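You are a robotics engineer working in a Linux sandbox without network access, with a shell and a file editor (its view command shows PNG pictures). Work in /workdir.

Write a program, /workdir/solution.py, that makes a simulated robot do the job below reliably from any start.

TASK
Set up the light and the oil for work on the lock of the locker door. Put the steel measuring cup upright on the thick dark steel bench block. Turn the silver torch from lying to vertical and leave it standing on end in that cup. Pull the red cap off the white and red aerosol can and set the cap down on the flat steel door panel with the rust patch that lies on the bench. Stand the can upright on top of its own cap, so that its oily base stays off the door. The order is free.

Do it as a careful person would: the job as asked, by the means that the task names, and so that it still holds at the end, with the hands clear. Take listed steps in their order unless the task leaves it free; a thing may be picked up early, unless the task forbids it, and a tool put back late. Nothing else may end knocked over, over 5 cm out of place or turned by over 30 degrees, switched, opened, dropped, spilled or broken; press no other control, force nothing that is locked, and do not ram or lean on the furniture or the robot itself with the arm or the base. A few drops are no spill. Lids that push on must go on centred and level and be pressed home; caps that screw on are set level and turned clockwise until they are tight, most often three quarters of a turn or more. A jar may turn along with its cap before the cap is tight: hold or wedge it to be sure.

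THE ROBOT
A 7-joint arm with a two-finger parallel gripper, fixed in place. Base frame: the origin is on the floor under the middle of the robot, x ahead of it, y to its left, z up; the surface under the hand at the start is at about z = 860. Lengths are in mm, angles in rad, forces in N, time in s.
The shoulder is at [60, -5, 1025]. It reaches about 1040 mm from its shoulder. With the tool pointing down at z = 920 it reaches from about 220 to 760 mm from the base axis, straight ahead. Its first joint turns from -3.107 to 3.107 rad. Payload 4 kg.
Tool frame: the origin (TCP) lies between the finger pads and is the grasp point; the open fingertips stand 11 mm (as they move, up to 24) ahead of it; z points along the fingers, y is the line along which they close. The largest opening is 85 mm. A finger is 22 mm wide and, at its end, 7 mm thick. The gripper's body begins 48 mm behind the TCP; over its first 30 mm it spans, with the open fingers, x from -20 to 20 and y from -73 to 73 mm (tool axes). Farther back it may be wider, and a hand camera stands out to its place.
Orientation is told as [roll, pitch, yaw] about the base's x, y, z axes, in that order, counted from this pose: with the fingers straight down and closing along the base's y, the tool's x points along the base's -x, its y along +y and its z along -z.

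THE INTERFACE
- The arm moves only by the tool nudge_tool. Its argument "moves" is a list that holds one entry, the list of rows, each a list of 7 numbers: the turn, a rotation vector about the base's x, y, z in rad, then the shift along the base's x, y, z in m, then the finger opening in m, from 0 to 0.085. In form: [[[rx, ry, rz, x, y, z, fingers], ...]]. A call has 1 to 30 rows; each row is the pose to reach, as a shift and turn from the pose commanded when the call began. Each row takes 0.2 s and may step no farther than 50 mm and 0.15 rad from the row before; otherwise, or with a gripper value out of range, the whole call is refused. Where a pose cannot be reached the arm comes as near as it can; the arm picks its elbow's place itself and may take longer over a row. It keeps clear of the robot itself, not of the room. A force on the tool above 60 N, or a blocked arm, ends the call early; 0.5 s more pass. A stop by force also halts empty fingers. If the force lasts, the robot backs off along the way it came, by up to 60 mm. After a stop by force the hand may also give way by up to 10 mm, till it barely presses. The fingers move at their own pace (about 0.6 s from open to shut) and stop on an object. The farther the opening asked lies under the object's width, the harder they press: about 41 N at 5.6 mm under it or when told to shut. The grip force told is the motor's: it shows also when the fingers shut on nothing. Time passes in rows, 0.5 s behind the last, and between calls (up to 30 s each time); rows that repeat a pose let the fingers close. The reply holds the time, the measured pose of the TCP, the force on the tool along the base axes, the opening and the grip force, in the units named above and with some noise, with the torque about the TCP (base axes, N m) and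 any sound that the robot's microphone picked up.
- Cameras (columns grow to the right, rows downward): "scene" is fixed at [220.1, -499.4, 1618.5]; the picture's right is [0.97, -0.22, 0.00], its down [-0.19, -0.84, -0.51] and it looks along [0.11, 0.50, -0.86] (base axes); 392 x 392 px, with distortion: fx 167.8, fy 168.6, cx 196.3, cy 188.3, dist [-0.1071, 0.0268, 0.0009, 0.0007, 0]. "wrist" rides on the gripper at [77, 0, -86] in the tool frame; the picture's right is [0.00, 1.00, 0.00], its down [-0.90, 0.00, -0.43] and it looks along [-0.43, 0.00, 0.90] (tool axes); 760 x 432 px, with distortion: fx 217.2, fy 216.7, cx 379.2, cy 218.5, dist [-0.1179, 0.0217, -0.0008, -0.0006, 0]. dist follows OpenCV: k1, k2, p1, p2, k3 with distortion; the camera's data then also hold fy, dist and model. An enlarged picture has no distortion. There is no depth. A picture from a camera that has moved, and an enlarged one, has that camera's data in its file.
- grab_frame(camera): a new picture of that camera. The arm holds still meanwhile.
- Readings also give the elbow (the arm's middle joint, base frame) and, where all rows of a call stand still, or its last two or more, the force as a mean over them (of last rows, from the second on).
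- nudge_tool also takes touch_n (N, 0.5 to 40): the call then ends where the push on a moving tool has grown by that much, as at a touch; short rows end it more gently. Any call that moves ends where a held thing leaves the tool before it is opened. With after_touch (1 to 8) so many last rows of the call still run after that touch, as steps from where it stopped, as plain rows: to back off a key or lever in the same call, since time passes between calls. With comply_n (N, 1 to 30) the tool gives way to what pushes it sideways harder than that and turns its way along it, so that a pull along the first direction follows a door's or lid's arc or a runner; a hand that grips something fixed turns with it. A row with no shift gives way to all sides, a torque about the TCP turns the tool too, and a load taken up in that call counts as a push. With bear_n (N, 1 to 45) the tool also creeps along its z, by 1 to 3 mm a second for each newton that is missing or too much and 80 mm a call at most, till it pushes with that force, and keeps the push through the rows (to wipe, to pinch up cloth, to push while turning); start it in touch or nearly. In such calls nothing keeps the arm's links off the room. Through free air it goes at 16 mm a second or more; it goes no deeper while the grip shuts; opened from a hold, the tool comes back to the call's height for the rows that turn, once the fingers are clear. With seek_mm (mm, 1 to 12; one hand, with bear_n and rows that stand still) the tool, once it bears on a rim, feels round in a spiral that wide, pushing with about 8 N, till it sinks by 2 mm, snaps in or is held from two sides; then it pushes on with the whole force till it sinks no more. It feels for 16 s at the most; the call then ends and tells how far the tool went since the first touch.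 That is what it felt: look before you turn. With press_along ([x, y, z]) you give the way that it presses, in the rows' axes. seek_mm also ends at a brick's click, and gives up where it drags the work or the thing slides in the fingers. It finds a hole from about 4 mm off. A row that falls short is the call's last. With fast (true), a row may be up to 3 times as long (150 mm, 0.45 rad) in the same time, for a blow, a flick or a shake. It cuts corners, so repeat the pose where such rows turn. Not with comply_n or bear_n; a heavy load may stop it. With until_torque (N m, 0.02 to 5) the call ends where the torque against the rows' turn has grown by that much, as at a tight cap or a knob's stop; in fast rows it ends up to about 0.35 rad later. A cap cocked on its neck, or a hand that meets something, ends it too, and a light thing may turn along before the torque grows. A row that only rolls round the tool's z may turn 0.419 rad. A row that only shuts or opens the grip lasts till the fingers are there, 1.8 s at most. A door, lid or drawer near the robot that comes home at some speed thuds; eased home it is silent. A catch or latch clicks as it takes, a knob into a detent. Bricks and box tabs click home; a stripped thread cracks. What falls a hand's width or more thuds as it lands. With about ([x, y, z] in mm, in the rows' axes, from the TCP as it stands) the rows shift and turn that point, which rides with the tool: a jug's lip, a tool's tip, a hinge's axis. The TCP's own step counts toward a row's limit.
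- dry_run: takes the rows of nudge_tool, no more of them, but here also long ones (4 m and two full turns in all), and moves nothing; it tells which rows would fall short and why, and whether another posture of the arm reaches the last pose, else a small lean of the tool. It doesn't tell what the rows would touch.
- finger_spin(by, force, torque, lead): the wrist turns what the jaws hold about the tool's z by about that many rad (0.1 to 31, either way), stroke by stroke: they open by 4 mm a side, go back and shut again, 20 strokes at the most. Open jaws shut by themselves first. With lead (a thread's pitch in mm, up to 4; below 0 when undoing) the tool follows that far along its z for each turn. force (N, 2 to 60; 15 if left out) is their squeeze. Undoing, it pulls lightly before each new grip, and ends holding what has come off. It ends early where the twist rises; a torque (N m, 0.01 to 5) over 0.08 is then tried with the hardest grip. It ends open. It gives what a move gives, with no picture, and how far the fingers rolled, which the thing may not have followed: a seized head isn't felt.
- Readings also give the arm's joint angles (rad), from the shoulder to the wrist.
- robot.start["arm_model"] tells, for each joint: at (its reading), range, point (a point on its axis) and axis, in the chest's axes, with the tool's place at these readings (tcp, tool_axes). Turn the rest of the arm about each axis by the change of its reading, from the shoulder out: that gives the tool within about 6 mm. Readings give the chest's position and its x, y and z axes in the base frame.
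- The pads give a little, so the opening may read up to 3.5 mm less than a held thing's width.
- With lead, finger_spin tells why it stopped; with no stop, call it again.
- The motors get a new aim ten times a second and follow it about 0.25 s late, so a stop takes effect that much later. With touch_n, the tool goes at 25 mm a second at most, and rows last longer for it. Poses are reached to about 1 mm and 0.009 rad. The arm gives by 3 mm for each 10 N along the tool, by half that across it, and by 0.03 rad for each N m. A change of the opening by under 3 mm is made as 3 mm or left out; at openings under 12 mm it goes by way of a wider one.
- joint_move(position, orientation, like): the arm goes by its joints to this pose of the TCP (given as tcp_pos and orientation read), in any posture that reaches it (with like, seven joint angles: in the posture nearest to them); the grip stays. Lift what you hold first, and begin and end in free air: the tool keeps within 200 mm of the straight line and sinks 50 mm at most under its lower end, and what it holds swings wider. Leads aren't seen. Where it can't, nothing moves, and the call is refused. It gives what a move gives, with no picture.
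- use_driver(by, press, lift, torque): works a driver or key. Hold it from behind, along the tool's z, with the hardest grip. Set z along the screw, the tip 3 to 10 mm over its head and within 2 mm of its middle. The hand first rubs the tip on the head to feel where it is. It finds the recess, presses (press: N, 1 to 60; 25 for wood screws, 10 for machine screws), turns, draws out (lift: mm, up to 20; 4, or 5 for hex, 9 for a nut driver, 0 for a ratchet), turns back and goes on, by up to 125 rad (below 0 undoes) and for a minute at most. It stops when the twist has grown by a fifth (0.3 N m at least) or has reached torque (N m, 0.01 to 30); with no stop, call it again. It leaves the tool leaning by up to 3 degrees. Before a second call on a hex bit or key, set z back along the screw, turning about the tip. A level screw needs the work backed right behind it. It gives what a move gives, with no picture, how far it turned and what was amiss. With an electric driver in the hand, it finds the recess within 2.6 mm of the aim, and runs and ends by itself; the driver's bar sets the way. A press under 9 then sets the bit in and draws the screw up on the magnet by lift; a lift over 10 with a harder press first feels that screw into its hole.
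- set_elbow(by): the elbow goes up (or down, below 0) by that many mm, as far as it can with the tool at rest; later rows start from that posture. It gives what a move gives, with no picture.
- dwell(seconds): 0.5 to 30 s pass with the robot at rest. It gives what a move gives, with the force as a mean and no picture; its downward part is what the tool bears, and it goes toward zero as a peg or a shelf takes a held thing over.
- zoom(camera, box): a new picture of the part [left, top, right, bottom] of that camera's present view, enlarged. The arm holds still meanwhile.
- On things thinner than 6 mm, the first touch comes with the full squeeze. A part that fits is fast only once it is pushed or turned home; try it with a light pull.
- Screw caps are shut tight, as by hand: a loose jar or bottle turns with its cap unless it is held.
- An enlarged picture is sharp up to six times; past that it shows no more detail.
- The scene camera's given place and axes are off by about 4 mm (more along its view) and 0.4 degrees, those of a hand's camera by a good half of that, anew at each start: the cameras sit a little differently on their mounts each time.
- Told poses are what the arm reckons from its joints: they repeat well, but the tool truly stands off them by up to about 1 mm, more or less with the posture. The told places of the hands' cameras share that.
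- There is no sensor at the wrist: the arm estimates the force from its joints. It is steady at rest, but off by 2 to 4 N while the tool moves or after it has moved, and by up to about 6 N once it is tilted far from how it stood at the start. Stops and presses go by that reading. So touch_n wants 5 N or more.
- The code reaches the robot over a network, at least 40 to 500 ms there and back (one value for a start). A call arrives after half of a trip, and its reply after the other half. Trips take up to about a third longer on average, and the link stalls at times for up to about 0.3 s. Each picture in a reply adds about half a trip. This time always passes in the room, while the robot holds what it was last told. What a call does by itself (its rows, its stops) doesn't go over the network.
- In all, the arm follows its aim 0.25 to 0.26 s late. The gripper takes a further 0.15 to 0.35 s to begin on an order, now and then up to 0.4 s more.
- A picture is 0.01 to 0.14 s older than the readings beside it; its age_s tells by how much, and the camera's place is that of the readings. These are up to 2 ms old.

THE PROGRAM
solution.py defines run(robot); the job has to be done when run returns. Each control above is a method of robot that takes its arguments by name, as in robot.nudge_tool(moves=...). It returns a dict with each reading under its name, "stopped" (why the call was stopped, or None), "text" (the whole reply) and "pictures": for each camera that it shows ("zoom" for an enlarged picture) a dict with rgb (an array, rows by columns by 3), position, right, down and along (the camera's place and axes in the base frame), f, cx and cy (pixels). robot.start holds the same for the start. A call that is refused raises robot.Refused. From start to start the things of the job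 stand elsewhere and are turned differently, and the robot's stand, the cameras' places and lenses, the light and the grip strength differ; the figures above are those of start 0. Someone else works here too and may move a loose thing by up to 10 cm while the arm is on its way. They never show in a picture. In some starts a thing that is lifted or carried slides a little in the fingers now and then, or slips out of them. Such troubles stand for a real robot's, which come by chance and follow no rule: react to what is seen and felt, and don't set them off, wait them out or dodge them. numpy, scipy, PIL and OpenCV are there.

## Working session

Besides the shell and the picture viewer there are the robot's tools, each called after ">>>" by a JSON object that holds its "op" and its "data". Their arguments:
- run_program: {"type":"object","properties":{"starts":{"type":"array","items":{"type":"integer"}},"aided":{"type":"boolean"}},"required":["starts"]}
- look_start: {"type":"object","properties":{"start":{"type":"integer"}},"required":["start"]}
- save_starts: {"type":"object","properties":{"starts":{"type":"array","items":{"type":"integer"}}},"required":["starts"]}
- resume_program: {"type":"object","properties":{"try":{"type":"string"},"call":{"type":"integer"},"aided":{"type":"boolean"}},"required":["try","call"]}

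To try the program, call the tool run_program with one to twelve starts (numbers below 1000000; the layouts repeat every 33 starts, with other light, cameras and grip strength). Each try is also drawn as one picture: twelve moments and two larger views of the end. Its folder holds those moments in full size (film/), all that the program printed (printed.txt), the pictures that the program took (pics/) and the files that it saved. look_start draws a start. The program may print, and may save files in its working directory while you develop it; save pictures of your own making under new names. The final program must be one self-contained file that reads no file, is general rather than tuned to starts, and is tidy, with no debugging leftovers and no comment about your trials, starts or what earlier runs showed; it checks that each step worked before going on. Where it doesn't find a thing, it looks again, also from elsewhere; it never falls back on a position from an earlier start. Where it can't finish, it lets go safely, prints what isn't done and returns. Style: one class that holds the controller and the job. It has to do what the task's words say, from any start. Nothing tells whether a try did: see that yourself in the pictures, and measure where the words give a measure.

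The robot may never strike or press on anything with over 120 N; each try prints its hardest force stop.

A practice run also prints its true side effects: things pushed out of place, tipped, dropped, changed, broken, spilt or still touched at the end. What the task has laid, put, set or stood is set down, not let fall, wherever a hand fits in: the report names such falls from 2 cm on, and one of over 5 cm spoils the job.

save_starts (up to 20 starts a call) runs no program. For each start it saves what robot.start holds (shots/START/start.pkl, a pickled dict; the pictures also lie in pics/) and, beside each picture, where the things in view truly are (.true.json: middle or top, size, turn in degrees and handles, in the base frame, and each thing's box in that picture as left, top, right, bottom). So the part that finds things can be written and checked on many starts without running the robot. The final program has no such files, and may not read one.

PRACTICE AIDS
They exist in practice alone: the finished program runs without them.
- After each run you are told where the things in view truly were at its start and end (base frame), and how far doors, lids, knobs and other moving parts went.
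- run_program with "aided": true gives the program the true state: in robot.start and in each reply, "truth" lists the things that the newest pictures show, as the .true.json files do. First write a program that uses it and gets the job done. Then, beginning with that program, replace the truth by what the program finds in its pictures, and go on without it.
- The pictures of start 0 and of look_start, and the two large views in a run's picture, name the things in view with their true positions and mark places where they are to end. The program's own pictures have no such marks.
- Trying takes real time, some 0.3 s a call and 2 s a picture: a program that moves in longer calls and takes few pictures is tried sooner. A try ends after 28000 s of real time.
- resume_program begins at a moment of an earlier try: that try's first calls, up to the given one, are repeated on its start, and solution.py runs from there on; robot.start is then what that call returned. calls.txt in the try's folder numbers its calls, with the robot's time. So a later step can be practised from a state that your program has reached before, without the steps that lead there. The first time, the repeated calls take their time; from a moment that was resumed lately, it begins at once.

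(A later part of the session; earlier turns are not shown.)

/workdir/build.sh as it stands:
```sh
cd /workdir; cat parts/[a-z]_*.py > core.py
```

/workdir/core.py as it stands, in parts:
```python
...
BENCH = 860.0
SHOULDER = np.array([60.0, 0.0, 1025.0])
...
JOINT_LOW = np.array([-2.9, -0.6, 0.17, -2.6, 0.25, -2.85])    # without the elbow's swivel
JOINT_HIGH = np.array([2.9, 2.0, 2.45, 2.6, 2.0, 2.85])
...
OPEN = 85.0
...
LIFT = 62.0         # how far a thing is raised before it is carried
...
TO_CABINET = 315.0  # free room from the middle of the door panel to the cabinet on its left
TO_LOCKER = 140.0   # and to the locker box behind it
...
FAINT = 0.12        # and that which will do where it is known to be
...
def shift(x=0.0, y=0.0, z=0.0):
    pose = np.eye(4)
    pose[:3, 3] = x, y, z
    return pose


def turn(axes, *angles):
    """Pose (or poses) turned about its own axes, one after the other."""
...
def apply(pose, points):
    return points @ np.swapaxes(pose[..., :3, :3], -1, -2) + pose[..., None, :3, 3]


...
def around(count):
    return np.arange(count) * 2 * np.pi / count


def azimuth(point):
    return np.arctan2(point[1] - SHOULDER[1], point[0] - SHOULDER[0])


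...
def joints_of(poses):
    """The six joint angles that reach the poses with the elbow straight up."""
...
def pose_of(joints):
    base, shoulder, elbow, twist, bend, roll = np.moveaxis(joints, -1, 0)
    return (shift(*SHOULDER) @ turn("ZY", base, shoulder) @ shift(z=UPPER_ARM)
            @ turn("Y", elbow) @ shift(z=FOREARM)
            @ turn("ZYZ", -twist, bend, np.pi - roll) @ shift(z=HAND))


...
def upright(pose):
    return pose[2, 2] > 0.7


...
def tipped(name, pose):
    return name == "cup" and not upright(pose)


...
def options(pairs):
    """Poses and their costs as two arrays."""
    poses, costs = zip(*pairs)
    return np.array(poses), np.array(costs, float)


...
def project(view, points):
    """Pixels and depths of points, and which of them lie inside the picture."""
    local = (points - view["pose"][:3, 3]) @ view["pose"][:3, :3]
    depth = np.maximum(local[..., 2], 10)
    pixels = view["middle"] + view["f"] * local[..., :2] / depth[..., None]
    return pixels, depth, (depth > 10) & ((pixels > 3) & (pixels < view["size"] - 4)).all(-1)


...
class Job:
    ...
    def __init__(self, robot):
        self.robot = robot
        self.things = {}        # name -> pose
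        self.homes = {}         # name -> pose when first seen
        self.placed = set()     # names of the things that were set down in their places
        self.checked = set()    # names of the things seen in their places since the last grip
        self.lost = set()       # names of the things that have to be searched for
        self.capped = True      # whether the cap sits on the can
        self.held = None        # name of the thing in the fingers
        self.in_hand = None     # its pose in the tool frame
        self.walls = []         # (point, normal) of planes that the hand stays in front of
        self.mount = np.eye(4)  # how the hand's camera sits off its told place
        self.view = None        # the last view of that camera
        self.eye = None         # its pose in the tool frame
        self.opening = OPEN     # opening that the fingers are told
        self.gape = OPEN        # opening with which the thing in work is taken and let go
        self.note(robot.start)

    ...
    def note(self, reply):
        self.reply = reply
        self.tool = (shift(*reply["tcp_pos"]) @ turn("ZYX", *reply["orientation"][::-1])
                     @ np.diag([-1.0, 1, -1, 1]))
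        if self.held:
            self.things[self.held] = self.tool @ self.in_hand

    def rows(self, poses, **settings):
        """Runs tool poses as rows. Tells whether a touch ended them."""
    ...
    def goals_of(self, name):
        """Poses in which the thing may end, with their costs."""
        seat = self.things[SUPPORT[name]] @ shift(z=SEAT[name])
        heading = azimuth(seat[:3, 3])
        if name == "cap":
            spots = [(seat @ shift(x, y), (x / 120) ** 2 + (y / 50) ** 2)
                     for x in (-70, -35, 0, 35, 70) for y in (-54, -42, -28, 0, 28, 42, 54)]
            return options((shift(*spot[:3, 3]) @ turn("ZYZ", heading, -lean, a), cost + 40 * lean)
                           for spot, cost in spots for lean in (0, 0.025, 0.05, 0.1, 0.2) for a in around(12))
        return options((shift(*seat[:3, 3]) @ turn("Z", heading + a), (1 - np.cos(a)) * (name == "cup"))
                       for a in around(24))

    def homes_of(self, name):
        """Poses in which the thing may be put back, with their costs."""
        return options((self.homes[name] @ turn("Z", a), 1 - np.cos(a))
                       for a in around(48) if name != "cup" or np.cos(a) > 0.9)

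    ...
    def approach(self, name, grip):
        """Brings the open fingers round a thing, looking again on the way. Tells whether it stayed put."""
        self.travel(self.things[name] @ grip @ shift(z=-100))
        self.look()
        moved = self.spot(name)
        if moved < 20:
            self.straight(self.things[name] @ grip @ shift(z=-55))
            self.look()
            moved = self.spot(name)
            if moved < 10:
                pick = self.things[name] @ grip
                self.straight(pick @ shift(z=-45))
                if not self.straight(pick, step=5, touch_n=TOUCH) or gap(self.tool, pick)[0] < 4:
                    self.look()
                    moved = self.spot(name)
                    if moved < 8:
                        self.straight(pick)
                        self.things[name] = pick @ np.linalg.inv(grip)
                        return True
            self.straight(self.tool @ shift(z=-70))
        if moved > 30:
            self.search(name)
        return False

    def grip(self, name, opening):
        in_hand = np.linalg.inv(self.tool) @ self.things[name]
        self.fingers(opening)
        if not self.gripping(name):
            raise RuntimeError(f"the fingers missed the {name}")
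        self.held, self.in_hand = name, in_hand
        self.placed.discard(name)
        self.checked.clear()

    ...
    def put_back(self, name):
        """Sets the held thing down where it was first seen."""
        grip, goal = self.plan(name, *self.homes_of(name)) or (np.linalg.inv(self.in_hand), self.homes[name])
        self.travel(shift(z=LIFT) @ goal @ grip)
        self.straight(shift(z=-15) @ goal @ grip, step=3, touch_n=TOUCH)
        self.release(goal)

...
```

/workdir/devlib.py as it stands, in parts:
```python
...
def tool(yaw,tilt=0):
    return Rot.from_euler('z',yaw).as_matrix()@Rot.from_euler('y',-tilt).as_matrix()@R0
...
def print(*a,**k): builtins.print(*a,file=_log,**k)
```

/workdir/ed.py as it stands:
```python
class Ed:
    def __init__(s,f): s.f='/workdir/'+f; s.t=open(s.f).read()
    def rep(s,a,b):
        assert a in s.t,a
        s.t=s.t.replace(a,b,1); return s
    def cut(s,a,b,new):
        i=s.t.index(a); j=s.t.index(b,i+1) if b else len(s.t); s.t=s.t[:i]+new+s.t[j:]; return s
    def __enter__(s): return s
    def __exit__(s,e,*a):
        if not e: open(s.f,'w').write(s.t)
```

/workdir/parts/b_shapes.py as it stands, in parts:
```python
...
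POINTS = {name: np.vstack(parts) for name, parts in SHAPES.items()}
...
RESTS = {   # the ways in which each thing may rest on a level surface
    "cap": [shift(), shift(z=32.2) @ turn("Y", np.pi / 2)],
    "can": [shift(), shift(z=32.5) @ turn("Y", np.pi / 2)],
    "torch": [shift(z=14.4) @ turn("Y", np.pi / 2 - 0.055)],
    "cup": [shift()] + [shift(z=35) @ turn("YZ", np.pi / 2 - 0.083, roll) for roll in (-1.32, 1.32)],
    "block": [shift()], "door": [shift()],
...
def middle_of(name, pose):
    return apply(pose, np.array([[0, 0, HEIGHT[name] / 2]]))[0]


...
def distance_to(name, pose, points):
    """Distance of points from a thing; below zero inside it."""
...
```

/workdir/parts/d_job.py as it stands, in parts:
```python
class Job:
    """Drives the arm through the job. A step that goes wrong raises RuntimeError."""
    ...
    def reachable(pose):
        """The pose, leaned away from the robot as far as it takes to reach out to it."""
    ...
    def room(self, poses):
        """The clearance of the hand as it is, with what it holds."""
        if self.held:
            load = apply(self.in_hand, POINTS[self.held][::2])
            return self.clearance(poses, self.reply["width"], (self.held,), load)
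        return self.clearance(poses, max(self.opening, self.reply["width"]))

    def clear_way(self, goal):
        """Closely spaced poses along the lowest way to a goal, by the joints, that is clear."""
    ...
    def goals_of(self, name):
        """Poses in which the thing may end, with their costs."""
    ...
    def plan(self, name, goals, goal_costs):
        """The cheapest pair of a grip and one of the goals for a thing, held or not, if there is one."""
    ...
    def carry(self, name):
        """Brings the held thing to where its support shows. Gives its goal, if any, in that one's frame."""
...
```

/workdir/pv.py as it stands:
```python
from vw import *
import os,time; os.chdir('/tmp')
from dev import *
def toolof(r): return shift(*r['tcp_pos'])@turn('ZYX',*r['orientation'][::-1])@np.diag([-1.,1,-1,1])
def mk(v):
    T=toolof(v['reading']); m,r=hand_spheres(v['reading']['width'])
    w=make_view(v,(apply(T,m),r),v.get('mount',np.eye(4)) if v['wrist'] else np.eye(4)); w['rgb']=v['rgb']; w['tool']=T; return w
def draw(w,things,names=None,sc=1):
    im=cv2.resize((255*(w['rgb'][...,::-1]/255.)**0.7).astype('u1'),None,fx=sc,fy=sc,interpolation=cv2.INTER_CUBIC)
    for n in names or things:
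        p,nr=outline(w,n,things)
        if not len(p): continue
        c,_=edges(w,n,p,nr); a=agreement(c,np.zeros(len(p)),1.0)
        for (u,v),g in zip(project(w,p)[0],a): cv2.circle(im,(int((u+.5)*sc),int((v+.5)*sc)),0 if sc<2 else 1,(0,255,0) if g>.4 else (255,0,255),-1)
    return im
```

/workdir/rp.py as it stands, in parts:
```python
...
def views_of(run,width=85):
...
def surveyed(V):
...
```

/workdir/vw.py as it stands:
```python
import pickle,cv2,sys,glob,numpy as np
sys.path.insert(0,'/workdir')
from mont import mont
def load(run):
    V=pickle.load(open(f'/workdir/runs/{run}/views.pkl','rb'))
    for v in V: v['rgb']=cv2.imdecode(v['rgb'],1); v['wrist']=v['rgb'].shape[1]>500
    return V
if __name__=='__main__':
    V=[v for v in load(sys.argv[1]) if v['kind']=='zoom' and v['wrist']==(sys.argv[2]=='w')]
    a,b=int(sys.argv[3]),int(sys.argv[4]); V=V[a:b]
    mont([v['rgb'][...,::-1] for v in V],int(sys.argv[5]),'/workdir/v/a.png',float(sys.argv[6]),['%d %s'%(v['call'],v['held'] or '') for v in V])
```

```bash
cd /workdir && cat > rp11.py <<'EOF'
from pv import *
V={v['call']:v for v in load('038_start17') if v['wrist'] and v['kind']=='zoom'}
v=V[133]
class Fake: start={**v['reading']}
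job=Job(Fake()); job.things=dict(v['things']); job.capped=False; job.placed={'cap','can'}; job.gape=OPEN; job.opening=0
door=job.things['door']; behind = door[:3, 1] * np.sign((door[:3, 3] - SHOULDER) @ door[:3, 1]); left = np.cross([0, 0, 1], behind)
job.walls = [(door[:3, 3] + TO_CABINET * left, -left), (door[:3, 3] + TO_LOCKER * behind, -behind)]
job.held='cup'; job.in_hand=np.linalg.inv(job.tool)@job.things['cup']; job.view=mk(v); job.eye=np.linalg.inv(job.tool)@job.view['pose']
grip,goal=job.plan('cup',*job.goals_of('cup')); print('now',joints_of(job.tool).round(2),'goal',joints_of(goal@grip).round(2),(goal@grip)[:3,2].round(2), job.room(job.tool))
def trav(g):
    g=job.reachable(g); print('to',g[:3,3].round(),joints_of(g).round(2),job.room(g))
    s=job
    for rise in (0, 25, 50, 80, 120, 170, 230):
        top = min(s.tool[2, 3], g[2, 3]) + rise
        raised = [s.reachable(shift(z=top - end[2, 3]) @ end) if top > end[2, 3] else end for end in (s.tool, g)]
        joints = joints_of(np.array([s.tool, *raised, g]))
        joints[1:3, 1] = np.maximum(joints[1:3, 1], np.minimum(joints[[0, 3], 1], 0.2))
        joints[1:] = np.clip(joints[1:], JOINT_LOW, JOINT_HIGH)
        way = pose_of(np.vstack([np.linspace(a, b, 60) for a, b in zip(joints, joints[1:])])); f=s.room(way); i=f.argmin()
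        W=s.walls; s.walls=[]; f2=s.room(way).min(); s.walls=W
        print(rise,i,f[i].round(),'without walls',f2.round(),way[i,:3,3].round(),joints[1:3].round(1).tolist())
    raise SystemExit
job.travel=trav; job.carry('cup')
EOF
python3 rp11.py
```

```text
now [ 0.8   0.69  1.25 -0.    1.68  0.  ] goal [ 2.05  0.5   2.26  1.48  0.98 -2.68] [ 0.67  0.51 -0.54] 21.02941150657807
to [  67.  312. 1027.] [ 2.48  0.14  2.33  1.01  1.28 -2.47] 61.64439342376055
0 77 -17.0 without walls -17.0 [239. 300. 971.] [[0.8, 0.7, 1.3, -0.0, 1.7, 0.0], [2.5, 0.1, 2.3, 1.0, 1.3, -2.5]]
25 78 -2.0 without walls -2.0 [234. 300. 988.] [[0.8, 0.7, 1.2, -0.0, 1.7, 0.0], [2.5, 0.1, 2.3, 1.0, 1.3, -2.5]]
50 97 1.0 without walls 13.0 [ 162.  298. 1016.] [[0.8, 0.7, 1.2, -0.0, 1.8, 0.0], [2.5, 0.1, 2.3, 1.0, 1.3, -2.5]]
80 97 -4.0 without walls 21.0 [ 160.  300. 1030.] [[0.8, 0.6, 1.1, -0.0, 1.9, 0.0], [2.5, 0.1, 2.3, 1.0, 1.3, -2.4]]
120 98 -15.0 without walls 21.0 [ 150.  304. 1056.] [[0.8, 0.6, 1.0, -0.0, 2.0, 0.0], [2.5, 0.1, 2.2, 1.0, 1.4, -2.3]]
170 100 -19.0 without walls 21.0 [ 137.  311. 1088.] [[0.8, 0.5, 1.0, -0.0, 2.0, 0.0], [2.5, 0.1, 2.1, 0.9, 1.5, -2.1]]
230 104 -24.0 without walls 21.0 [ 113.  325. 1130.] [[0.8, 0.4, 0.9, -0.0, 2.0, 0.0], [2.5, 0.1, 2.0, 0.9, 1.6, -2.0]]
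```

```bash
cd /workdir && grep -l "no clear way" runs/*/printed.txt | tr '\n' ' '; cat > tipway.py <<'EOF'
import os; os.environ['OMP_NUM_THREADS']=os.environ['OPENBLAS_NUM_THREADS']='1'
from rp import *
import rp,pickle,cv2; cv2.setNumThreads(1)
from multiprocessing import Pool
_g=glob.glob; rp.glob.glob=lambda p:sorted(_g(p))[:6]
class Dry(Job):
    worst=0
    def go(s,p):
        s.tool=p
        if s.held: s.things[s.held]=p@s.in_hand
    def travel(s,g): s.go(s.clear_way(s.reachable(g))[-1])
    def look(s): pass
    def spot(s,*a): return 0
def one(run):
    f='/tmp/sv_%s.pkl'%run
    if not os.path.exists(f):
        V=views_of(run); job,views=surveyed(V); w=views[-1]
        pickle.dump((job.things,job.walls,{k:w[k] for k in ('f','middle','size')},np.linalg.inv(w['tool'])@w['pose']),open(f,'wb'))
    job=Dry(Fake()); job.things,job.walls,job.view,job.eye=pickle.load(open(f,'rb')); t=job.things; job.homes=dict(t); job.gape=OPEN
    t['cap']=t['door']@shift(z=20); t['can']=t['cap']@shift(z=46); job.capped=False; job.placed={'cap','can'}; job.reply={'width':76}; job.opening=0
    home=t['cup']; out=[]
    for u in (0.1,0.45):
        s=''
        for rest in RESTS['cup'][1:]:
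            for yaw in around(8):
                p=home[:2,3]*(1-u)+t['block'][:2,3]*u; job.held=None
                t['cup']=g=shift(*p,BENCH)@turn('Z',yaw+azimuth(p))@rest
                if min(distance_to(o,t[o],apply(g,POINTS['cup'])).min() for o in ('door','block','torch'))<0: s+='x'; continue
                plan=job.plan('cup',*job.goals_of('cup'))
                if not plan: s+='.'; continue
                job.held='cup'; job.in_hand=np.linalg.inv(plan[0]); job.go(job.reachable(shift(z=LIFT)@g@plan[0]))
                try:
                    goal=job.carry('cup'); job.travel(shift(z=30)@t['block']@goal@plan[0]); s+='#' if joints_of(job.tool)[0]<1.6 else 'L'
                except RuntimeError: s+='W'
            s+=' '
        out.append(s)
    return run+' | '+' | '.join(out)
if __name__=='__main__':
    with Pool(2) as Q:
        for s in Q.imap(one,[d[5:] for d in sorted(_g('runs/034_start*'))]): print(s,flush=True)
EOF
timeout 570 python3 tipway.py
```

```text
runs/025_start18/printed.txt runs/038_start17/printed.txt 034_start1003 | ######## #LLL#LLL  | ######## #LLL#LLL 
034_start1004 | ######## LLLLLLLL  | ####x### LxLLLLLL 
034_start1005 | ######## LLLLLLLL  | #xxx.### xxxx.LLL 
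034_start1006 | ######## LLLLLLLL  | ######## LLLLLLLL 
034_start1007 | ######## LLLL#LLL  | ######## LLLL#LLL 
034_start1009 | ######## LLLL#LLL  | ######## LLLL#LLL 
034_start1010 | ######## LLLLLLLL  | ######## LLLLLLLL 
034_start1012 | ######## LLLLLLLL  | ####x### LxLLLLLL 
034_start1015 | ######## LLLLLLLL  | ######## LLLLLLLL 
034_start1017 | ######## LLLLLLLL  | ######## LLLLLLLL 
034_start1020 | ######## ########  | ####x### #x###### 
034_start1025 | ######## LLLLLLLL  | ######## WWLLLLLL 
```

```bash
cd /workdir && python3 - <<'EOF'
from ed import Ed
import glob
def where(s):
    return [f for f in sorted(glob.glob('parts/*.py')) if s in open(f).read()][0]
def rep(a,b):
    with Ed(where(a)) as e: e.rep(a,b)
rep('''        return options((shift(*seat[:3, 3]) @ turn("Z", heading + a), (1 - np.cos(a)) * (name == "cup"))
                       for a in around(24))
''','''        handle_away = name == "cup" and upright(self.things[name])
        return options((shift(*seat[:3, 3]) @ turn("Z", heading + a), (1 - np.cos(a)) * handle_away)
                       for a in around(24))
''')
rep('''                    moved = self.spot(name)
                    if moved < 8:''','''                    moved = self.spot(name, FAINT if tipped(name, self.things[name]) else 2 * FAINT)
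                    if moved < 8:''')
rep('''        self.in_hand = None     # its pose in the tool frame
''','''        self.in_hand = None     # its pose in the tool frame
        self.taken = None       # its pose when it was gripped
''')
rep('''        self.held, self.in_hand = name, in_hand
''','''        self.held, self.in_hand, self.taken = name, in_hand, self.things[name]
''')
rep('''        """Sets the held thing down where it was first seen."""
        grip, goal = self.plan(name, *self.homes_of(name)) or (np.linalg.inv(self.in_hand), self.homes[name])
''','''        """Sets the held thing down where it was first seen, or else where it was taken from."""
        grip, goal = self.plan(name, *self.homes_of(name)) or (np.linalg.inv(self.in_hand), self.taken)
''')
rep('''            if self.held:
                name, step = self.held, self.move if self.held in due else self.put_back
            elif due or stale:
''','''            if self.held and mishaps[self.held] < 9:
                name, step = self.held, self.move if self.held in due else self.put_back
            elif not self.held and (due or stale):
''')
EOF
sh build.sh; awk 'length>110' core.py; timeout 500 python3 tipway.py; grep -n "def let_go" -A8 core.py
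```

```text
034_start1003 | ######## ########  | ######## ######## 
034_start1004 | ######## ########  | ####x### #x###### 
034_start1005 | ####L### ########  | #xxx.### xxxx.### 
034_start1006 | ####L### ########  | ####L### ######## 
034_start1007 | ######## ########  | ######## ######## 
034_start1009 | ######## ########  | ######## ######## 
034_start1010 | ######## ########  | ######## ######## 
034_start1012 | ####L### ########  | ####x### #x###### 
034_start1015 | ####L### ########  | ####L### ######## 
034_start1017 | ######## ########  | ######## ######## 
034_start1020 | ######## ########  | ####x### #x###### 
034_start1025 | ######## ########  | ######## ######## 
1146:    def let_go(self):
1147-        """Lowers what is still in the fingers until it rests, and leaves it there."""
1148-        if self.held:
1149-            drop = lowest(self.held, self.things[self.held]) - BENCH + 10
1150-            self.straight(shift(z=-drop) @ self.tool, step=4, touch_n=TOUCH)
1151-            self.release(self.things[self.held])
1152-
1153-    def attempt(self, step, *names):
1154-        """Runs a step and tells whether it went through."""
```

```bash
cd /workdir && cat > rp12.py <<'EOF'
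from rp import *
import rp,core
from pv import draw
_g=glob.glob; rp.glob.glob=lambda p:sorted(_g(p))[:6]
REC=[]; ev=core.evidence
def rec(views,name,things):
    x=ev(views,name,things); REC.append((name,x,things[name])); return x
core.evidence=rec
ims=[]
for run in ('034_start1006','034_start1010','034_start1004','034_start1005'):
    REC.clear(); V=views_of(run); job,views=surveyed(V); m=middle_of('torch',job.things['torch'])
    x,p=max([(x,p) for n,x,p in REC if n=='torch' and np.linalg.norm(middle_of(n,p)-m)>40],key=lambda e:e[0])
    print(run,round(x,2),middle_of('torch',p).round(),m.round())
    for w in views[1:4:2]:
        im=draw(w,{**job.things,'torch':p},['torch'],2); u,v=project(w,middle_of('torch',p)[None])[0][0]*2
        ims.append(cv2.getRectSubPix(im,(400,400),(float(np.clip(u,0,1500)),float(np.clip(v,0,860)))))
cv2.imwrite('/tmp/e5.png',np.vstack([np.hstack(ims[:4]),np.hstack(ims[4:])]))
EOF
python3 rp12.py
```

```text
Traceback (most recent call last):
  File "/workdir/rp12.py", line 11, in <module>
    REC.clear(); V=views_of(run); job,views=surveyed(V); m=middle_of('torch',job.things['torch'])
                   ~~~~~~~~^^^^^
  File "/workdir/rp.py", line 8, in views_of
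    d='runs/%s/pics/'%run; w0=pic(d+'000_wrist.png'); out={}
                              ~~~^^^^^^^^^^^^^^^^^^^
  File "/workdir/rp.py", line 6, in pic
    j=json.load(open(f[:-4]+'.json')); j['rgb']=np.array(Image.open(f).convert('RGB')); return j
                ~~~~^^^^^^^^^^^^^^^^
FileNotFoundError: [Errno 2] No such file or directory: 'runs/034_start1006/pics/000_wrist.json'
```

View /tmp/e5.png

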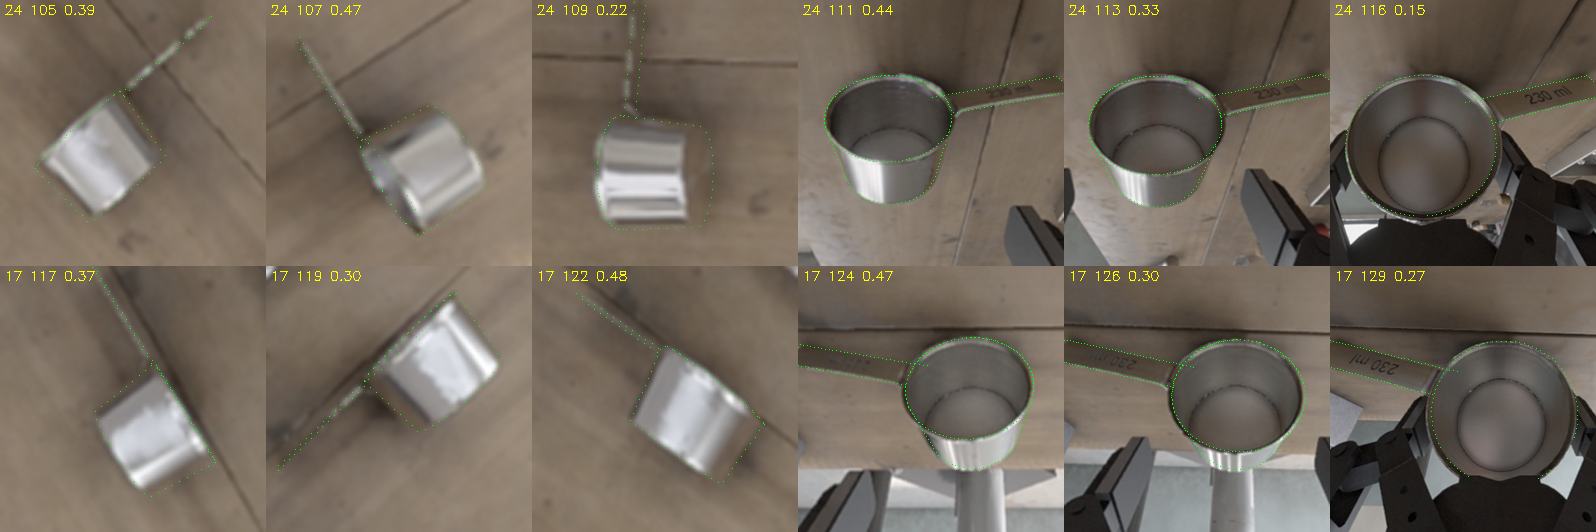

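```bash
cd /workdir && sed -i "s#^from pv import draw#from pv import draw; import os; os.chdir('/workdir')#" rp12.py && python3 rp12.py && cp /tmp/e5.png /tmp/e6.png
```

```text
034_start1006 0.45 [742.  21. 879.] [703.  43. 879.]
034_start1010 0.43 [657.  38. 879.] [612.  65. 879.]
034_start1004 0.34 [789. 474. 879.] [ 802. -142.  879.]
034_start1005 0.34 [775.   7. 879.] [746. -21. 879.]
```

View /tmp/e6.png

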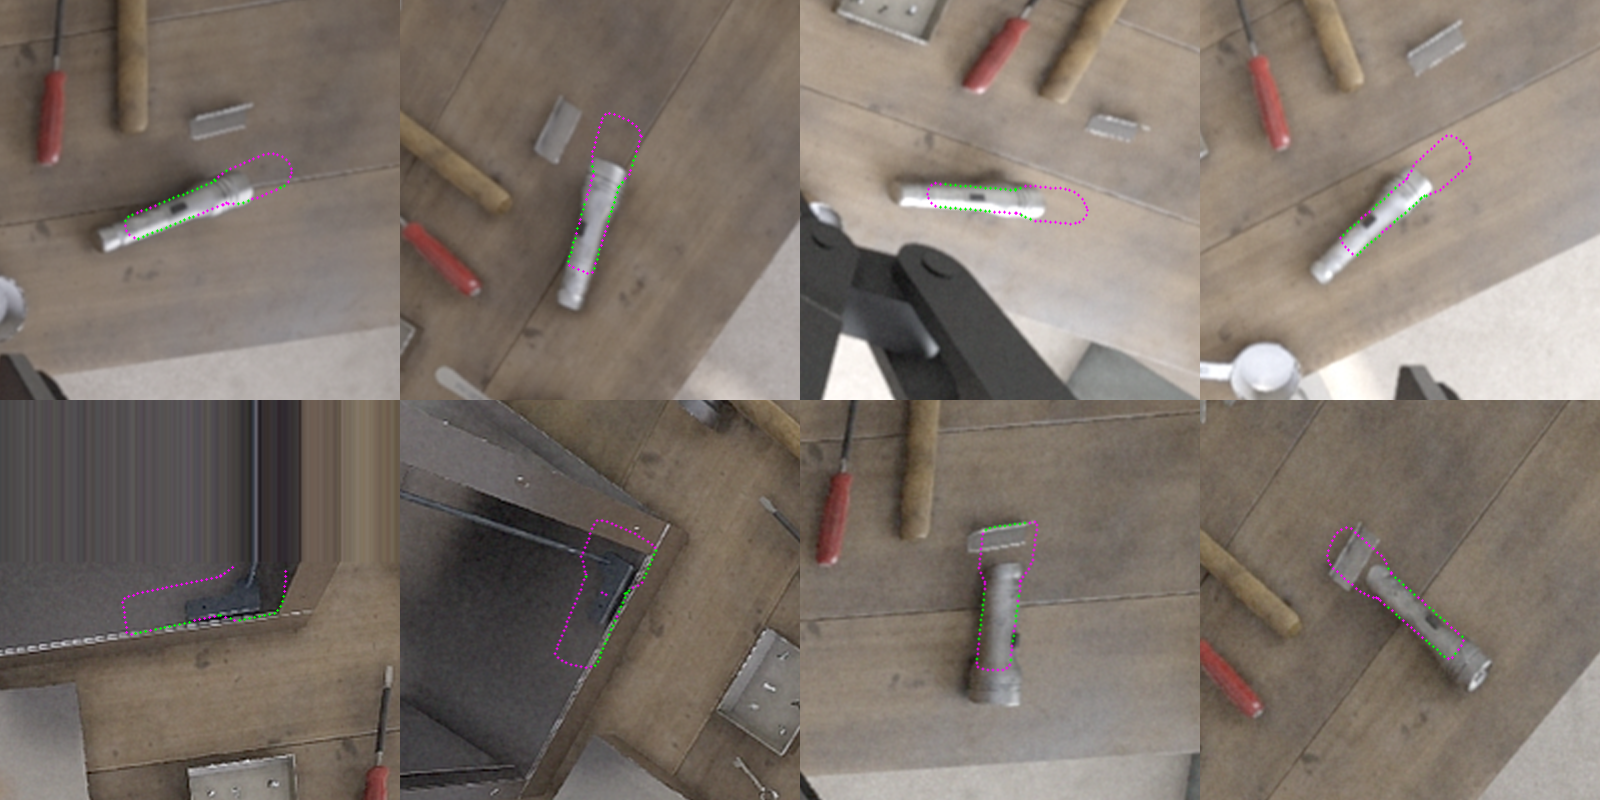

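```bash
cd /workdir && ls -la *.py | head -50 && cat tipsol.py && wc -l core.py core_034.py && cat build.sh
```

```text
-rw-r--r-- 1 agent agent  2430 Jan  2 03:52 cal.py
-rw-r--r-- 1 agent agent  1369 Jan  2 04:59 canv.py
-rw-r--r-- 1 agent agent 60120 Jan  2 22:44 core.py
-rw-r--r-- 1 agent agent 56231 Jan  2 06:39 core_026.py
-rw-r--r-- 1 agent agent 57988 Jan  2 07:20 core_031.py
-rw-r--r-- 1 agent agent 58509 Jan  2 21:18 core_034.py
-rw-r--r-- 1 agent agent  1437 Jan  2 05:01 cp.py
-rw-r--r-- 1 agent agent   444 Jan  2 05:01 cq.py
-rw-r--r-- 1 agent agent  1440 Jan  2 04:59 ct.py
-rw-r--r-- 1 agent agent   792 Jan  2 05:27 dbg.py
-rw-r--r-- 1 agent agent  6568 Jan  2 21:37 dev.py
-rw-r--r-- 1 agent agent  2836 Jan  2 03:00 devlib.py
-rw-r--r-- 1 agent agent    93 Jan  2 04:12 devsol.py
-rw-r--r-- 1 agent agent   381 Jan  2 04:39 ed.py
-rw-r--r-- 1 agent agent   930 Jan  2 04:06 f2.py
-rw-r--r-- 1 agent agent  2578 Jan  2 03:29 fake.py
-rw-r--r-- 1 agent agent  2310 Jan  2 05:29 ht.py
-rw-r--r-- 1 agent agent  2813 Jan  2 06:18 lt.py
-rw-r--r-- 1 agent agent   669 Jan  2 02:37 mont.py
-rw-r--r-- 1 agent agent   826 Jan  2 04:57 ov.py
-rw-r--r-- 1 agent agent  1781 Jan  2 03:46 prof.py
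-rw-r--r-- 1 agent agent   723 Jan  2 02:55 prysum.py
-rw-r--r-- 1 agent agent   853 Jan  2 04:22 pv.py
-rw-r--r-- 1 agent agent   937 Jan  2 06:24 res.py
-rw-r--r-- 1 agent agent  1924 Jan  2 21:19 rp.py
-rw-r--r-- 1 agent agent  1395 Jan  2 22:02 rp10.py
-rw-r--r-- 1 agent agent  1687 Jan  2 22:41 rp11.py
-rw-r--r-- 1 agent agent   956 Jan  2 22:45 rp12.py
-rw-r--r-- 1 agent agent   890 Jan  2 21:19 rp2.py
-rw-r--r-- 1 agent agent  1190 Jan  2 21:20 rp3.py
-rw-r--r-- 1 agent agent  1264 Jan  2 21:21 rp4.py
-rw-r--r-- 1 agent agent  1061 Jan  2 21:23 rp5.py
-rw-r--r-- 1 agent agent  1085 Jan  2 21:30 rp6.py
-rw-r--r-- 1 agent agent   539 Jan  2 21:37 rp7.py
-rw-r--r-- 1 agent agent  1661 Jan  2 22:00 rp8.py
-rw-r--r-- 1 agent agent  1279 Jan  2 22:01 rp9.py
-rw-r--r-- 1 agent agent  1243 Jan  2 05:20 sm.py
-rw-r--r-- 1 agent agent 58509 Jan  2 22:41 solution.py
-rw-r--r-- 1 agent agent   818 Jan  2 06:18 st.py
-rw-r--r-- 1 agent agent   729 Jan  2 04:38 t1.py
-rw-r--r-- 1 agent agent   753 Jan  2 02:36 tab.py
-rw-r--r-- 1 agent agent   942 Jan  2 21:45 tipplan.py
-rw-r--r-- 1 agent agent  1858 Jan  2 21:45 tipsol.py
-rw-r--r-- 1 agent agent  2042 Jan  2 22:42 tipway.py
-rw-r--r-- 1 agent agent  1195 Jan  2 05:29 tv.py
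-rw-r--r-- 1 agent agent   582 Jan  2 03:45 vw.py
-rw-r--r-- 1 agent agent   633 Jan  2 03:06 wsum.py
# practice only: lays the cup on its side, forgets how it lies, and leaves the rest to the program
import sys; sys.path.insert(0,'/workdir')
from dev import *
class Tip(Logged):
    tipped=False; tipping=False
    def grips_of(s,n):
        if not s.tipping: return super().grips_of(n)
        return options((shift(z=27)@facing(a,t),0) for a in around(24) if np.cos(a)>0.2 for t in (0.7,0.85,1.0,1.15,1.3))
    def move(s,n):
        if n=='cup' and not s.tipped:
            super().move(n); s.tipped=s.tipping=True
            try: s.tip()
            finally: s.tipping=False
        super().move(n)
    def tip(s):
        rng=np.random.default_rng(int(abs(s.robot.start['tcp_pos'][0]*1000+s.robot.start['pictures']['scene']['f']*1e4)))
        s.opening=s.gape=OPEN; home=s.homes['cup']
        for _ in range(80):
            yaw=rng.uniform(0,6.28); rest=RESTS['cup'][rng.integers(1,3)]; u=rng.uniform(0.1,0.7)
            p=home[:2,3]*(1-u)+s.things['block'][:2,3]*u; d=s.things['door'][:2,3]-p; p=p+35*d/np.linalg.norm(d)
            goal=shift(*p,BENCH)@turn('Z',yaw)@rest
            if min(distance_to(o,s.things[o],apply(goal,POINTS['cup'])).min() for o in ('door','block','torch'))<12: continue
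            plan=s.plan('cup',goal[None],np.zeros(1))
            if plan and s.approach('cup',plan[0]): break
        else: log('NO TIP'); raise RuntimeError('no tip')
        s.grip('cup',0); s.straight(shift(z=LIFT)@s.tool,step=10)
        place=goal@np.linalg.inv(s.in_hand); s.travel(shift(z=LIFT)@place); s.straight(shift(z=-6)@place,step=3,touch_n=TOUCH); s.release(goal)
        log('TIPPED mouth',round(np.degrees(yaw-azimuth(p))%360),middle_of('cup',goal).round(),goal[:3,0].round(2))
        s.things['cup']=shift(*(p+rng.normal(size=2)*30),BENCH)@turn('Z',rng.uniform(0,6.28)); s.gape=34; s.recover('cup')
def run(robot): go(Tip,robot)
  1190 core.py
  1167 core_034.py
  2357 total
cd /workdir; cat parts/[a-z]_*.py > core.py
```

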